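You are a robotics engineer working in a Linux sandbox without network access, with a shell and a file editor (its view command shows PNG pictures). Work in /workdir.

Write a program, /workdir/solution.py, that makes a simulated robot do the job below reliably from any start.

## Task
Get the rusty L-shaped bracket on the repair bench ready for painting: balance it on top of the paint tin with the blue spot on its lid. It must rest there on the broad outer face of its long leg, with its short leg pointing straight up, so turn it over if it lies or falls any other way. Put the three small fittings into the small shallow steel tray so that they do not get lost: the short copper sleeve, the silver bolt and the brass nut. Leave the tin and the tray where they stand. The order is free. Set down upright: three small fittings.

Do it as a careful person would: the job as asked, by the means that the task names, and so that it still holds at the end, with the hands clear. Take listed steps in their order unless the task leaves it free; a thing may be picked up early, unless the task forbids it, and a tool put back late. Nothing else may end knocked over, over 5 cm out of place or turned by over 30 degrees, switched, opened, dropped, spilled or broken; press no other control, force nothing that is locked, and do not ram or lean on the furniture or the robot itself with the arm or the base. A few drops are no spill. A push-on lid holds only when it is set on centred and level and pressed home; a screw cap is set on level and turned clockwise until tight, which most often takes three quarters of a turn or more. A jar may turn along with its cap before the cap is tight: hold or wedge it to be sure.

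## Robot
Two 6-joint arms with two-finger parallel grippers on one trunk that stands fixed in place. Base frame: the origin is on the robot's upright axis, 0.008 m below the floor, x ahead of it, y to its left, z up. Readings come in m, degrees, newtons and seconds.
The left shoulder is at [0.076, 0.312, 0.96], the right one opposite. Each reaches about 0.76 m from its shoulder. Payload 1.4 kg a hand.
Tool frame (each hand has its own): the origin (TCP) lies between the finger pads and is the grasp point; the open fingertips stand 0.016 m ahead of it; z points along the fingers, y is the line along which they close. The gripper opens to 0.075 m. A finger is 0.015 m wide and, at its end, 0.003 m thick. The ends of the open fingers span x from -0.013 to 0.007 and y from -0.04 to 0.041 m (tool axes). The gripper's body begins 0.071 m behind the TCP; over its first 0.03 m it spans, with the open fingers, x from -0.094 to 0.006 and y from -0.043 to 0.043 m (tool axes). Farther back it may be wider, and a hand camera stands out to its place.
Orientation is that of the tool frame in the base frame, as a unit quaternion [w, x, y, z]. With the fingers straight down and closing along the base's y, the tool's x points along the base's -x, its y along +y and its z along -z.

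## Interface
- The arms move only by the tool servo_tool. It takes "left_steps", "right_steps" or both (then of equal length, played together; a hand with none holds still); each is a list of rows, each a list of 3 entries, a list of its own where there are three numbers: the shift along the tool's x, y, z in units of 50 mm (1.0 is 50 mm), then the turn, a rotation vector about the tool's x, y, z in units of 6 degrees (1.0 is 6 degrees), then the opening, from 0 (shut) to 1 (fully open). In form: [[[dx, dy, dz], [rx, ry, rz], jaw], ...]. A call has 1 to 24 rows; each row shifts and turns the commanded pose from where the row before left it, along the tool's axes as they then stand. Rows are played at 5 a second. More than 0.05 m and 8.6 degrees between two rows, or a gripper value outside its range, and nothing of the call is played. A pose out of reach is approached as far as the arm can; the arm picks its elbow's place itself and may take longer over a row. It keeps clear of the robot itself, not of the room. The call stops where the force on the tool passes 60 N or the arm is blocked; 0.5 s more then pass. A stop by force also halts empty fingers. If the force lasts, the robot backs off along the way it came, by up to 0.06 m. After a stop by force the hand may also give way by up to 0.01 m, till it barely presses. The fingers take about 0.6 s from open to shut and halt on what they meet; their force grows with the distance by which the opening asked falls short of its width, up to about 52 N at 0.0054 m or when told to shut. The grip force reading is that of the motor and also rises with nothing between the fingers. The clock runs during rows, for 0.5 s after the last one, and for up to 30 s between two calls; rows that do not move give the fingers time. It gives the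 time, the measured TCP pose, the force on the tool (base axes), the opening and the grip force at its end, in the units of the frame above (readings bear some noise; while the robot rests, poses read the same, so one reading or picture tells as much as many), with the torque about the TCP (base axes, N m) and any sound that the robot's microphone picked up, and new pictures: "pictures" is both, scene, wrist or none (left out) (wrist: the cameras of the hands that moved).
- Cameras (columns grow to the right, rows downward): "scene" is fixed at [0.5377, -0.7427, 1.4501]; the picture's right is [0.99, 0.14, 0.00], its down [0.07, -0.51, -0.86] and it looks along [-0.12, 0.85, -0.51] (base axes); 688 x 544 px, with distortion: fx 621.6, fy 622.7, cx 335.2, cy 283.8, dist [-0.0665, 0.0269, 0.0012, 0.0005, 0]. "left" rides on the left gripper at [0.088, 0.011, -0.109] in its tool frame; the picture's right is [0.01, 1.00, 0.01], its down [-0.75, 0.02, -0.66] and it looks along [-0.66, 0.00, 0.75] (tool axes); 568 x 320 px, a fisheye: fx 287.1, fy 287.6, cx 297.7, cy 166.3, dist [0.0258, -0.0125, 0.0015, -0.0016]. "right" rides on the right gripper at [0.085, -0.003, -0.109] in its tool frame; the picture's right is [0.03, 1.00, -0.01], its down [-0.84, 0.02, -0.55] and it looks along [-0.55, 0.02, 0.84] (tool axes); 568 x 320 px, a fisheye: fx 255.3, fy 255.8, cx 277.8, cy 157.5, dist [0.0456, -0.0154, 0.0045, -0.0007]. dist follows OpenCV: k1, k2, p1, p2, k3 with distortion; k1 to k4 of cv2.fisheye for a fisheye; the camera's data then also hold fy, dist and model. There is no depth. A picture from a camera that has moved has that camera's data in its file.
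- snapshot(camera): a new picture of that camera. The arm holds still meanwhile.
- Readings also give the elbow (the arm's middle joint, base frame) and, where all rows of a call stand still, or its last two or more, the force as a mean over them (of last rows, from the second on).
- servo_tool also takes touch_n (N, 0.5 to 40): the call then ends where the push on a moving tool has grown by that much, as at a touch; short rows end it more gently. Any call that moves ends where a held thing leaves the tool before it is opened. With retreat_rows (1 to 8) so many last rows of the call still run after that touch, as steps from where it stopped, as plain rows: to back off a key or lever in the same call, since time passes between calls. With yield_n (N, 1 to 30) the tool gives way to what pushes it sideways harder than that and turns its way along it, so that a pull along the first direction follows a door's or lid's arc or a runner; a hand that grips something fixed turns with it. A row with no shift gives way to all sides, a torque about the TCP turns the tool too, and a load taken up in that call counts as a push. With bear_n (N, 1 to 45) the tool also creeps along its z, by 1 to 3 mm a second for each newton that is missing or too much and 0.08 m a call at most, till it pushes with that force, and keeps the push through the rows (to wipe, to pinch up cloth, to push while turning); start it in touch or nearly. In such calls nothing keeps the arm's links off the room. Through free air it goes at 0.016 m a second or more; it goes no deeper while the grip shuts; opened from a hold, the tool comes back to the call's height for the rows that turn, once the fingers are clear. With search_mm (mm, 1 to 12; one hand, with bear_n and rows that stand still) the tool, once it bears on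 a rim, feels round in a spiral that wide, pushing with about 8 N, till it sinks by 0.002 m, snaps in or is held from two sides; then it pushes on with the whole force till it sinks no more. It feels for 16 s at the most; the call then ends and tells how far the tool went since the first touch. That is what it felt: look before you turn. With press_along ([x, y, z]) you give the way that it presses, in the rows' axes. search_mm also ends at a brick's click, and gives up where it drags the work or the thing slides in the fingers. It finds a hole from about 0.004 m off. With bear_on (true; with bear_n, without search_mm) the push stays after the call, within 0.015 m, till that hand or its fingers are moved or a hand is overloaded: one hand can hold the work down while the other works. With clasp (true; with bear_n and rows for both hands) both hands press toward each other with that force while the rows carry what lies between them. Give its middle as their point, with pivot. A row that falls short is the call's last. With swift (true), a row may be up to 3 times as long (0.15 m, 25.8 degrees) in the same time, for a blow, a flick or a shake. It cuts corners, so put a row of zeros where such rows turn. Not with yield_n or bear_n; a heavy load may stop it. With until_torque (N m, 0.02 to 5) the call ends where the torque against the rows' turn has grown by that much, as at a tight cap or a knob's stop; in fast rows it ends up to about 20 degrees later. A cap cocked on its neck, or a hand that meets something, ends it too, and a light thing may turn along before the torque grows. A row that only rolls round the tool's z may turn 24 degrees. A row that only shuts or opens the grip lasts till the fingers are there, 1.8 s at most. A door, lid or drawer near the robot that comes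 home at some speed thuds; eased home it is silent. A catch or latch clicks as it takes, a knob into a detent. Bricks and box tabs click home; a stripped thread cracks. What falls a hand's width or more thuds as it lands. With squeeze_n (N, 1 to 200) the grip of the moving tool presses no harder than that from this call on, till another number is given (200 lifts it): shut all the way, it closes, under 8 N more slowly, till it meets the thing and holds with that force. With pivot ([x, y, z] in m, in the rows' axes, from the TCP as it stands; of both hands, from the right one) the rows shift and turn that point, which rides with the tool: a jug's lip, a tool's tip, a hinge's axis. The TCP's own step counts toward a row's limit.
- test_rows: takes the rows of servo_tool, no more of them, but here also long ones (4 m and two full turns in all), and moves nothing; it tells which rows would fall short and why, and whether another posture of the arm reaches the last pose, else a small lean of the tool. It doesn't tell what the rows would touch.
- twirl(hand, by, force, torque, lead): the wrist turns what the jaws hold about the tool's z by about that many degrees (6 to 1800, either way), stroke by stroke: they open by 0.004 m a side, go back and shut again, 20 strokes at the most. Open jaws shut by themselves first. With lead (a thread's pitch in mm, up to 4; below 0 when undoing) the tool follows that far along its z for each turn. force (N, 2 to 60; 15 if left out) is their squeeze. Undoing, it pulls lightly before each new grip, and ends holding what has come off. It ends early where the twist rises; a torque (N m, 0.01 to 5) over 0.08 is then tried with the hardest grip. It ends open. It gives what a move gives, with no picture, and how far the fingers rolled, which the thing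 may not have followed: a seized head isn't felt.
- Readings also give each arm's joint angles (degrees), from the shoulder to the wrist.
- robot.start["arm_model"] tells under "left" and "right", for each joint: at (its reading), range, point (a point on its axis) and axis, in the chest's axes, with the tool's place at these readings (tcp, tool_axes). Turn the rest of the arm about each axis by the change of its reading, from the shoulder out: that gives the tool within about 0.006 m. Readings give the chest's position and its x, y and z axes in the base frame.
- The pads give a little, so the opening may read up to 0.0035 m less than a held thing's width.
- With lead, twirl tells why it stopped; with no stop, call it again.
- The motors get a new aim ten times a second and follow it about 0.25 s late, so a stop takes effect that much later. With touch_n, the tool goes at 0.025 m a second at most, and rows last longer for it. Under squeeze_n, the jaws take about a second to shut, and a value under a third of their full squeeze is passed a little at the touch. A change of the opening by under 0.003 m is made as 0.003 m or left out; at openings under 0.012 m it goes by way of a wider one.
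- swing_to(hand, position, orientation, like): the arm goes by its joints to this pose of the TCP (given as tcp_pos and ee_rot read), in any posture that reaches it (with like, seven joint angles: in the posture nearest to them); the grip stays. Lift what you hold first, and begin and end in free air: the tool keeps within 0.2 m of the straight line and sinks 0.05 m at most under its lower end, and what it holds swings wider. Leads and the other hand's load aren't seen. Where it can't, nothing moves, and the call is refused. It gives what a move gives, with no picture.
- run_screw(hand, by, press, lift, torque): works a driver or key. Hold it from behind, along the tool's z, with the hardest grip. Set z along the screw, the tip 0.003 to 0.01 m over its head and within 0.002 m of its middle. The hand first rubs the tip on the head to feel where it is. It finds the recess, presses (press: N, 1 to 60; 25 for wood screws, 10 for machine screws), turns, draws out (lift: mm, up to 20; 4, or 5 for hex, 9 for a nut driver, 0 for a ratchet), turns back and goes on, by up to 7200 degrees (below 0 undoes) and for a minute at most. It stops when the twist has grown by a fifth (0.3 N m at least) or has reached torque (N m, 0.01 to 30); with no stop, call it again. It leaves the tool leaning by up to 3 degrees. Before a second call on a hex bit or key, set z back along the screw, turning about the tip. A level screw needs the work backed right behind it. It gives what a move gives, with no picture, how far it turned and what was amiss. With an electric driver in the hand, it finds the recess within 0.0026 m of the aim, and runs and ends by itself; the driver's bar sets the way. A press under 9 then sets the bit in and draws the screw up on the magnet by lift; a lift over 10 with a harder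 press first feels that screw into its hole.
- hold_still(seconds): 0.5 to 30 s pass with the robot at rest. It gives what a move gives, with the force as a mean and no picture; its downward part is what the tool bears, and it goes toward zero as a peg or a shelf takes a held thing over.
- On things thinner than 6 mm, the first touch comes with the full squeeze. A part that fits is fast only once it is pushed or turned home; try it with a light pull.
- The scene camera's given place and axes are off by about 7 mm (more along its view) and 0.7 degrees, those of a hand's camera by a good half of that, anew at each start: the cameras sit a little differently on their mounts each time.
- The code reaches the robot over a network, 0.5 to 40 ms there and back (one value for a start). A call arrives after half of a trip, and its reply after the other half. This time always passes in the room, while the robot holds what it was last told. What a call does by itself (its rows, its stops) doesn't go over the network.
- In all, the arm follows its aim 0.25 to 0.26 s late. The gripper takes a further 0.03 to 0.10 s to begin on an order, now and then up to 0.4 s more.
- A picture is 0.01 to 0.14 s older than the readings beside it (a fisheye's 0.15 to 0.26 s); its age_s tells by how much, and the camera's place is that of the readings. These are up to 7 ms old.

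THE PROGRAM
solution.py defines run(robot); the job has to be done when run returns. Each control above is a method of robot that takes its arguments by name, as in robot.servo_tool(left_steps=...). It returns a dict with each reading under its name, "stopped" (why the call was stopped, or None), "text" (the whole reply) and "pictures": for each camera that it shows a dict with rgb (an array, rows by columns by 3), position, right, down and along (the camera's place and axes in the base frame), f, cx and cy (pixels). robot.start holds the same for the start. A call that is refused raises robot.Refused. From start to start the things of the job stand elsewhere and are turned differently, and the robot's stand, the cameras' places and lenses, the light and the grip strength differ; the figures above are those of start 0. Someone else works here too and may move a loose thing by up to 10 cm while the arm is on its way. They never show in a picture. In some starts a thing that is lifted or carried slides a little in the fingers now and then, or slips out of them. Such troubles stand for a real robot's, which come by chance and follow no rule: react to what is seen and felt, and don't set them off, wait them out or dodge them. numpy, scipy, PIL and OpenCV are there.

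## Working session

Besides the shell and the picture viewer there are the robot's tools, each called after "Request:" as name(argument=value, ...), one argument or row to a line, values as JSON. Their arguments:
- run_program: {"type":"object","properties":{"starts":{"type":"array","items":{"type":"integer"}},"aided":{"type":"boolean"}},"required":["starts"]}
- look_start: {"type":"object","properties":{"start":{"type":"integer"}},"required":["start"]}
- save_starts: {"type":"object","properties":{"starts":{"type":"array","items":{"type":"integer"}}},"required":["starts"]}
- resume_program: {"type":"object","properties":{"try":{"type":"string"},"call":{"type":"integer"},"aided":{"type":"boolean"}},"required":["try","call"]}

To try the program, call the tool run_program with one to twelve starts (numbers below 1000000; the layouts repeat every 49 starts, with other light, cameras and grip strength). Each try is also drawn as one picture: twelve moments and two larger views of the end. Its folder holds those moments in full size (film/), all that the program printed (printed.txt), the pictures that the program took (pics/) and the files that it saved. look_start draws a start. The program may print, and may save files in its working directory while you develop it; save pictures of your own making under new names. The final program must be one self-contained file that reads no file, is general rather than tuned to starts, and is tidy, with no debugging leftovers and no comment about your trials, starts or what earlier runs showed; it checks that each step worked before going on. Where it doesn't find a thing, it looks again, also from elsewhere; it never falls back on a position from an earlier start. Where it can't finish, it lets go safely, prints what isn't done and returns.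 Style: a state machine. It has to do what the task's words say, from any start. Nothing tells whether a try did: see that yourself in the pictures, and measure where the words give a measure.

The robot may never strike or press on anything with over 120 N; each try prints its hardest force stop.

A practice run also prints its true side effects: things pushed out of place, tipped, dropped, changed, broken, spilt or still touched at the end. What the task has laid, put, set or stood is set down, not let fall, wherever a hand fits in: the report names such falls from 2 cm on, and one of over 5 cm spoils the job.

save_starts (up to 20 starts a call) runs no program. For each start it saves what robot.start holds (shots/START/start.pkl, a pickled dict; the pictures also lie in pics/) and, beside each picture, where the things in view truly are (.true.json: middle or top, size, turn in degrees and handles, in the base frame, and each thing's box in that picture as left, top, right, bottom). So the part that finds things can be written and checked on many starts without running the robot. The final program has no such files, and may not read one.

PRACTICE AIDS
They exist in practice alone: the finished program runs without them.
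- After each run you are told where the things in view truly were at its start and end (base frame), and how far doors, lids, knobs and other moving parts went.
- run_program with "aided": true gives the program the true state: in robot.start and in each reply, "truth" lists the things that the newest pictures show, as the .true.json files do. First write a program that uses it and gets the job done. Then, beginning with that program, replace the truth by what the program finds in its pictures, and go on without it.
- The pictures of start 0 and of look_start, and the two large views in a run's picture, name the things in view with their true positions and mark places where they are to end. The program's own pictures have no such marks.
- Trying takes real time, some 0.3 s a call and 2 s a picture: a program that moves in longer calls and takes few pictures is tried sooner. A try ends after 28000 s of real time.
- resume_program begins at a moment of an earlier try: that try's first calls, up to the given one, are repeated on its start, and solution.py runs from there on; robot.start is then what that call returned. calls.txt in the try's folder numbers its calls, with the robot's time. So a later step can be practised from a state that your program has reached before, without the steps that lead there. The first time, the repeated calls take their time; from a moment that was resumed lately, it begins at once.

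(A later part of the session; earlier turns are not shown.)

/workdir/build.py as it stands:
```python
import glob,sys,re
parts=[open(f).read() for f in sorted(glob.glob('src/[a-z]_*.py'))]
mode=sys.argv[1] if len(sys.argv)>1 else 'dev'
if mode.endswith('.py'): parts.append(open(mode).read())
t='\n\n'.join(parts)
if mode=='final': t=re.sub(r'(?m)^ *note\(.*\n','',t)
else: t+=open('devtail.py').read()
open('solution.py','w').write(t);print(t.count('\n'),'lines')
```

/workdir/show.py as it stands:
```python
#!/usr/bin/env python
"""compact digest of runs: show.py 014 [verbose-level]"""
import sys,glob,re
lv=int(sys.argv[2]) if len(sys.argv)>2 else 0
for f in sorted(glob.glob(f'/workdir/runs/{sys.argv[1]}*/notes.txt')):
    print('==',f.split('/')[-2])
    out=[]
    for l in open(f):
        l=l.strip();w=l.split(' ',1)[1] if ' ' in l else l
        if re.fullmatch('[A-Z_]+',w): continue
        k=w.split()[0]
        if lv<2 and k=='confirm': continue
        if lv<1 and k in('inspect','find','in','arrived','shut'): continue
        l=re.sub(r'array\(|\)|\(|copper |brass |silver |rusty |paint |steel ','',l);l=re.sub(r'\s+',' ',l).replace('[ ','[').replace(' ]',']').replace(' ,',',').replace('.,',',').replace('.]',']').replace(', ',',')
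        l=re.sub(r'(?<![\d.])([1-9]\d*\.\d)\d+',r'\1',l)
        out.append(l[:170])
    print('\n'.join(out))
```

```bash
cd /workdir && ls && wc -l src/* && python build.py dev && python show.py 026 1 | head -150
```

```text
aimat.py
bak
build.py
dev.py
devtail.py
ed.py
fault.py
handpics.pkl
mkx.py
mont.py
moved.py
pics
runs
shots
show.py
snap.py
solution.py
src
start0
summ.py
t0.py
t1.py
t10.py
t11.py
t12.py
t13.py
t14.py
t15.py
t16.py
t17.py
t18.py
t19.py
t19b.py
t2.py
t20.py
t21.py
t22.py
t23.py
t24.py
t25.py
t26.py
t27.py
t28.py
t29.py
t3.py
t30.py
t31.py
t32.py
t33.py
t34.py
t35.py
t36.py
t37.py
t38.py
t39.py
t4.py
t40.py
t41.py
t42.py
t5.py
t6.py
t7.py
t8.py
t9.py
ta.py
te.py
tilts.py
v
x1.py
x2.py
x3.py
xb.py
xba.py
xfit.py
xlib.py
xshow.py
xtruth.py
    29 src/a_head.py
   100 src/b_geometry.py
    71 src/c_linkage.py
   151 src/d_camera.py
   156 src/e_calib.py
   157 src/f_shapes.py
   255 src/g_vision.py
   197 src/h_motion.py
   185 src/i_world.py
   225 src/j_finder.py
   393 src/k_plan.py
   336 src/l_job.py
  2255 total
2312 lines
== 026_start49
[26] machines 7 [14.5,3,-5]
[26] machines 7 [14.2,4,0]
[43] machines 9 [18.1,4,1]
[43] machines 9 [17.8,4,0]
[43] find tin [0.74,0,[0.62,-0.144,0.962],0.05,0,[0.553,-0.008,0.962],0.03,0,[0.45,-0.118,0.962]]
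[43] find tray [0.76,0,[0.449,0.076,0.901],0.34,0,[0.452,0.092,0.901],0.25,0,[0.464,0.055,0.901]]
[43] find bracket [0.79,0,[0.499,-0.231,0.901],0.61,0,[0.499,-0.232,0.901],0.61,0,[0.499,-0.232,0.901]]
[43] find sleeve [0.8,0,[0.666,0.108,0.913],0.79,0,[0.666,0.108,0.913],0.76,0,[0.666,0.109,0.913]]
[43] find nut [0.8,0,[0.559,0.24,0.906],0.79,0,[0.559,0.24,0.906],0.78,0,[0.559,0.24,0.906]]
[43] find bolt [0.55,0,[0.651,0.139,0.908],0.55,0,[0.651,0.139,0.908],0.43,0,[0.652,0.138,0.908]]
[48] inspect tin [0.74,0,0.74,0] [0.98,0.993,[0.619,-0.143,0.965],[-0.617,0.552,-0],0]
[54] inspect tray [0.7,0,0.7,0,0.33,0,0.29,0] [1.0,1.0,[0.449,0.076,0.903],[0.384,0.46,0],0]
[59] inspect bracket [0.69,0,0.7,0,0.63,0,0.63,0] [1.0,0.98,[0.499,-0.229,0.903],[-0.005,1.7,0],0]
[64] inspect sleeve [0.66,0,0.66,0,0.66,0,0.67,0] [1.0,0.9,[0.665,0.108,0.916],[-0.955,0.153,0],0]
[69] inspect nut [0.85,0,0.86,0,0.86,0,0.86,0] [1.0,1.0,[0.558,0.239,0.91],[-0.369,-0.385,0],0]
[73] inspect bolt [0.44,0,0.44,0,0.44,0,0.26,0] [1.0,0.98,[0.65,0.138,0.912],[-1.5,-0.744,-0],0]
[73] plan bolt 0 tray left 8.3 w 9 [[-22,55,45,43,-29,-32],25,0.0,[-17,34,77,63,46,82],35,0.0]
[85] arrived -0.5 [0.756 -0.177 0.626] [0.267 -0.058 0.389]
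[86] shut 0.0092 0.0086 34.3
[88] in hand bolt 0.46 0.46 0.43 [7.0 -1.3 0.877] [3.6 19.3 -3.3]
[93] in hand bolt 0.29 0.32 0.31 [1.3 -0.869 -2.9] [4.2 1.9 1.1]
[110] down -1.1 [-0.918 2.1 1.1] [7.2,-1.4,4.4]
[120] inspect bolt [0.53,0,0.53,0,0.52,0,0.44,0] [1.0,0.99,[0.449,0.071,0.916],[0.083,-5.8,-0],0]
[120] plan nut 0 tray left 2.1 w 22 [[-7,44,56,60,1,3],48,0.0,[-30,37,68,57,-6,-17],38,0.0]
[133] arrived -0.4 [-0.279 -0.148 0.424] [0.265 1.0 -0.434]
[134] shut 0.0227 0.0216 30.9
[136] in hand nut 0.75 0.75 0.63 [-0.26 -0.211 -0.067] [1.2 1.5 0.968]
[140] in hand nut 0.8 0.79 0.64 [-2.3 -0.068 2.4] [-0.72 -1.2 0.479]
[155] down -0.7 [-1.1 0.806 0.689] [5.0,-3.2,4.5]
[166] inspect nut [0.81,0,0.82,0,0.82,0,0.82,0] [1.0,1.0,[0.476,0.071,0.913],[1.5,-1.5,0],0]
[166] plan sleeve 0 tray left 1.8 w 21 [[-19,49,57,24,-9,-7],47,0.0,[-37,4,123,6,-20,-18],37,0.0]
[179] arrived -1.6 [1.2 -0.735 1.9] [-0.145 0.062 -0.197]
[180] shut 0.0213 0.0209 30.7
[182] in hand sleeve 0.84 0.84 0.48 [1.5 0.456 0.121] [0.467 -2.1 1.2]
[183] FAULT sleeve [0.59 0.087 0.96] 44
[184] TROUBLE let go
[191] find sleeve [0.85,1,[0.564,0.097,0.917],0.85,1,[0.564,0.097,0.917],0.31,0,[0.563,0.093,0.917]]
[195] inspect sleeve [0.83,1,0.84,1,0.83,1,0.26,0] [1.0,0.957,[0.564,0.097,0.917],[0.217,0.264,0],0]
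[195] plan sleeve 1 tray left 5.7 w 22 [[-23,26,95,11,-3,-1],48,0.03,[-51,33,88,61,-42,87],32,0.0]
[200] TROUBLE the sleeve is not where it was
[205] inspect sleeve [0.01,1] [1.0,0.941,[0.569,0.098,0.917],[4.6,0.831,0],0]
[213] find sleeve [0.82,1,[0.52,0.026,0.917],0.81,1,[0.52,0.026,0.917],0.24,0,[0.516,0.023,0.918]]
[218] inspect sleeve [0.86,1,0.86,1,0.86,1,0.25,0] [1.0,0.963,[0.52,0.027,0.917],[0.028,-0.008,0],0]
[218] plan sleeve 1 tray left 13.4 w 22 [[-20,32,88,17,37,12],48,-0.28,[-50,33,86,62,-38,87],32,0.0]
[240] arrived -1.5 [-0.427 0.526 0.745] [0.228 -1.3 0.939]
[241] shut 0.0218 0.0221 30.7
[243] in hand sleeve 0.47 0.51 0.56 [-3.3 -0.721 6.8] [-3.2 0.006 -1.1]
[249] in hand sleeve 0.43 0.43 0.55 [-1.1 -1.3 2.9] [0.211 -6.0 -0.641]
[264] down 2.0 [-1.9 -0.883 -1.9] [1.5,-4.9,3.0]
[275] inspect sleeve [0.5,0,0.51,0,0.51,0,0.32,1] [1.0,0.949,[0.431,0.086,0.921],[3.6,2.5,0],0]
[275] plan bracket 0 tin right 0.6 w 5 [[26,18,103,16,29,27],31,0.0,[18,33,55,44,-13,-12],31,0.0]
[289] arrived -1.2 [-0.64 -0.3 1.1] [-0.343 -0.274 -0.042]
[291] shut 0.0048 0.0049 52.3
[293] in hand bracket 0.8 0.81 0.76 [0.23 -0.369 -0.725] [-1.6 3.9 -0.433]
[294] FAULT bracket [0.595 -0.16 1.0] 170
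[295] TROUBLE let go
[303] find bracket [0.85,0,[0.501,-0.198,0.904],0.69,0,[0.501,-0.199,0.904],0.69,0,[0.501,-0.199,0.904]]
[307] inspect bracket [0.72,0,0.72,0,0.56,0,0.44,0] [1.0,0.98,[0.5,-0.198,0.904],[-0.162,0.184,0],0]
[307] plan bracket 0 tin right 0.5 w 5 [[24,7,118,5,4,3],31,0.0,[19,32,55,44,-13,-11],31,0.0]
[322] arrived 0.1 [-0.596 -0.139 -0.276] [-0.151 -1.1 0.206]
[324] shut 0.0048 0.0049 52.3
[326] in hand bracket 0.72 0.81 0.78 [1.9 0.857 3.1] [-1.0 16.3 -0.682]
[333] in hand bracket 0.76 0.77 0.76 [1.3 1.2 -3.1] [-1.7 5.6 -0.567]
[351] down -1.0 [-0.893 0.038 1.0] [5.2,1.9,3.3]
[362] inspect bracket [0.5,0,0.5,0,0.36,0,0.36,4] [1.0,0.98,[0.627,-0.151,1.0],[1.9,-1.3,0],0]
[370] cpu 258 rss 557
== 026_start51
[26] machines 7 [14.9,-4,-20]
[26] machines 7 [15.0,-4,0]
[44] machines 8 [18.4,-4,-15]
[44] machines 8 [18.2,-4,0]
[44] find tin [0.8,0,[0.537,-0.239,0.949],0.11,0,[0.472,0.576,0.949],0.1,0,[0.465,0.522,0.949]]
[44] find tray [0.75,0,[0.367,-0.102,0.888],0.35,0,[0.361,-0.133,0.888],0.19,0,[0.33,-0.101,0.888]]
[44] find bracket [0.88,0,[0.471,-0.408,0.888],0.72,0,[0.47,-0.409,0.888],0.72,0,[0.47,-0.409,0.888]]
[44] find sleeve [0.76,0,[0.508,0.011,0.9],0.76,0,[0.508,0.011,0.9],0.75,0,[0.508,0.011,0.9]]
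[44] find nut [0.85,0,[0.477,-0.123,0.893],0.83,0,[0.477,-0.123,0.893],0.83,0,[0.477,-0.123,0.893]]
[44] find bolt [0.68,0,[0.396,0.093,0.895],0.65,0,[0.396,0.092,0.895],0.54,0,[0.394,0.089,0.895]]
[49] inspect tin [0.8,0,0.83,0] [1.0,0.995,[0.537,-0.239,0.951],[0.118,0.515,0],0]
[53] inspect tray [0.77,0,0.77,0,0.34,0,0.32,0] [1.0,0.99,[0.367,-0.101,0.889],[0.241,0.114,0],0]
[57] inspect bracket [0.82,0,0.82,0,0.69,0,0.69,0] [1.0,0.98,[0.471,-0.406,0.89],[0.401,0.928,0],0]
[61] inspect sleeve [0.86,0,0.87,0,0.87,0,0.87,0] [1.0,1.0,[0.508,0.011,0.902],[-0.185,-0.335,0],0]
[65] inspect nut [0.88,0,0.88,0,0.88,0,0.88,0] [1.0,1.0,[0.476,-0.123,0.894],[-0.369,-0.016,0],0]
[70] inspect bolt [0.59,0,0.58,0,0.52,0,0.52,0] [1.0,1.0,[0.395,0.091,0.897],[0.033,-0.833,-0],0]
[70] plan bolt 0 tray right 7.3 w 9 [[49,46,57,54,-5,-12],35,0.0,[32,11,109,37,-5,-10],35,0.0]
[83] arrived 0.3 [0.368 0.212 -0.273] [-0.056 -0.169 0.01]
[84] shut 0.0087 0.0089 43.4
[86] in hand bolt 0.42 0.51 0.44 [4.5 -0.47 0.887] [2.9 5.4 0.366]
[89] in hand bolt 0.6 0.63 0.37 [-3.6 0.306 7.9] [-1.4 -11.2 0.142]
[101] down 0.2 [-0.297 -0.13 -0.221] [0.9,0.0,3.2]
[113] inspect bolt [0.45,0,0.48,0,0.43,0,0.47,0] [1.0,1.0,[0.366,-0.106,0.902],[-0.275,-2.0,-0],0]
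[113] plan nut 0 tray right 4.2 w 22 [[23,32,80,49,3,9],48,0.0,[31,21,94,61,20,77],38,0.0]
[126] arrived -0.2 [-0.521 -0.295 0.128] [-0.434 -1.0 0.095]
[127] shut 0.0235 0.0224 36.0
[129] in hand nut 0.86 0.86 0.67 [-0.748 0.077 1.4] [0.14 -0.359 -1.6]
[133] in hand nut 0.86 0.86 0.66 [-3.3 0.151 5.2] [-0.674 -0.91 -1.5]
[146] down -0.1 [-0.366 -0.29 0.077] [2.6,1.4,5.0]
[156] inspect nut [0.76,0,0.76,0,0.75,0,0.75,0] [1.0,1.0,[0.386,-0.128,0.9],[-1.0,0.089,0],0]
[156] plan sleeve 0 tray right 1.7 w 24 [[31,47,57,49,-17,-29],50,0.0,[45,15,103,54,31,75],40,0.0]
[172] arrived 0.0 [0.255 -0.383 -0.045] [0.037 -0.053 -0.193]
[173] shut 0.0233 0.024 34.3
[175] in hand sleeve 0.86 0.88 0.51 [-0.748 -0.255 0.048] [-0.72 2.5 -0.155]
[176] FAULT sleeve [0.447 -0.016 0.944] 38
[177] TROUBLE let go
[184] find sleeve [0.84,0,[0.396,-0.036,0.903],0.84,0,[0.396,-0.036,0.903],0.83,0,[0.396,-0.036,0.903]]
[190] inspect sleeve [0.72,0,0.72,0,0.72,0,0.72,0] [1.0,1.0,[0.396,-0.037,0.903],[0.129,-0.226,0],0]
[190] plan sleeve 0 tray right 1.4 w 24 [[38,27,86,48,-6,-17],50,0.0,[33,22,91,70,-20,-101],40,0.0]
[201] arrived 0.1 [-0.683 0.004 -0.16] [0.624 -0.341 0.471]
[202] shut 0.0235 0.0241 35.5
[204] in hand sleeve 0.87 0.88 0.5 [-0.323 -0.078 -0.859] [-0.661 0.642 -1.7]
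[207] in hand sleeve 0.84 0.83 0.52 [-1.8 -0.037 1.4] [-0.918 2.9 0.377]
[221] down -0.6 [-0.125 -0.253 0.614] [3.5,1.4,4.3]
[232] inspect sleeve [0.64,0,0.6,0,0.6,0,0.61,0] [1.0,1.0,[0.349,-0.094,0.908],[0.447,-0.904,0],0]
[232] plan bracket 0 tin right 4.2 w 5 [[7,6,132,-20,35,17],31,0.0,[14,-4,113,3,-1,-0],31,0.0]
[244] arrived 0.1 [0.164 0.136 -0.087] [0.018 -0.766 1.1]
[246] shut 0.0046 0.0049 60.4
[248] in hand bracket 0.84 0.84 0.87 [0.132 -0.392 -0.883] [-0.001 4.0 -0.752]
[249] FAULT bracket [0.468 -0.277 1.0] 153
[250] TROUBLE let go
[257] find bracket [0.88,0,[0.404,-0.302,0.891],0.67,0,[0.404,-0.302,0.891],0.67,0,[0.404,-0.302,0.891]]
[262] inspect bracket [0.76,0,0.76,0,0.57,0,0.57,0] [1.0,0.98,[0.403,-0.301,0.891],[-0.359,1.3,0],0]
[262] plan bracket 0 tin right 0.5 w 5 [[-2,-7,123,49,-29,-61],31,0.0,[13,25,59,64,-6,-10],31,0.0]
[273] arrived -0.2 [-0.129 -0.133 0.223] [0.354 -0.425 -0.176]
[275] shut 0.0046 0.0049 60.1
[277] in hand bracket 0.9 0.9 0.78 [-0.73 -0.455 1.2] [0.019 5.3 -0.119]
[282] in hand bracket 0.9 0.9 0.79 [2.3 -0.196 3.3] [0.023 4.9 0.109]
[298] down 3.7 [0.369 0.29 -3.7] [4.1,0.5,7.0]
[309] inspect bracket [0.56,0,0.47,1,0.43,4,0.18,3] [1.0,0.98,[0.543,-0.261,1.0],[2.5,-2.3,0],0]
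[314] cpu 247 rss 520
== 026_start52
[26] machines 6 [15.1,-3,-17]
[26] machines 6 [14.7,-1,0]
[43] machines 9 [18.4,-3,-13]
[43] machines 9 [18.1,-2,0]
[43] find tin [0.8,0,[0.377,-0.116,0.954],0.09,0,[0.539,-0.178,0.954],0.06,0,[0.331,0.15,0.954]]
[43] find tray [0.84,0,[0.37,0.054,0.893],0.36,0,[0.361,0.033,0.893],0.35,0,[0.38,0.076,0.893]]
[43] find bracket [0.85,0,[0.389,-0.293,0.893],0.68,0,[0.388,-0.295,0.893],0.67,0,[0.388,-0.294,0.893]]
[43] find sleeve [0.86,0,[0.562,0.184,0.905],0.86,0,[0.562,0.184,0.905],0.85,0,[0.562,0.184,0.905]]
[43] find nut [0.79,0,[0.481,0.336,0.897],0.79,0,[0.481,0.336,0.897],0.79,0,[0.481,0.336,0.897]]
[43] find bolt [0.73,0,[0.497,0.184,0.9],0.59,0,[0.496,0.183,0.9],0.59,0,[0.496,0.183,0.9]]
[49] inspect tin [0.83,0,0.83,0] [0.96,1.0,[0.376,-0.117,0.954],[0.423,-1.2,0],0]
[54] inspect tray [0.86,0,0.86,0,0.32,0,0.23,0] [1.0,0.994,[0.37,0.054,0.894],[0.279,-0.401,0],0]
[59] inspect bracket [0.81,0,0.81,0,0.69,0,0.69,0] [1.0,0.98,[0.389,-0.292,0.894],[0.966,0.899,0],0]
[64] inspect sleeve [0.7,0,0.7,0,0.7,0,0.7,0] [1.0,0.921,[0.562,0.185,0.906],[1.1,-0.34,0],0]
[68] inspect nut [0.81,0,0.81,0,0.81,0,0.81,0] [1.0,0.97,[0.481,0.338,0.899],[0.135,0.714,0],0]
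[73] inspect bolt [0.69,0,0.69,0,0.55,0,0.54,0] [1.0,1.0,[0.496,0.183,0.902],[-0.555,-0.952,-0],0]
[73] plan bolt 0 tray left 7.3 w 9 [[-18,31,80,49,-14,-35],35,0.0,[-40,17,99,40,-6,-15],35,0.0]
[89] arrived 0.3 [0.252 0.328 -0.301] [1.0 -1.0 0.283]
[90] shut 0.0085 0.009 32.8
[92] in hand bolt 0.66 0.64 0.41 [2.5 -0.068 4.2] [-1.5 6.9 1.4]Traceback (most recent call last):
  File "/workdir/show.py", line 17, in <module>
    print('\n'.join(out))
    ~~~~~^^^^^^^^^^^^^^^^
BrokenPipeError: [Errno 32] Broken pipe
```

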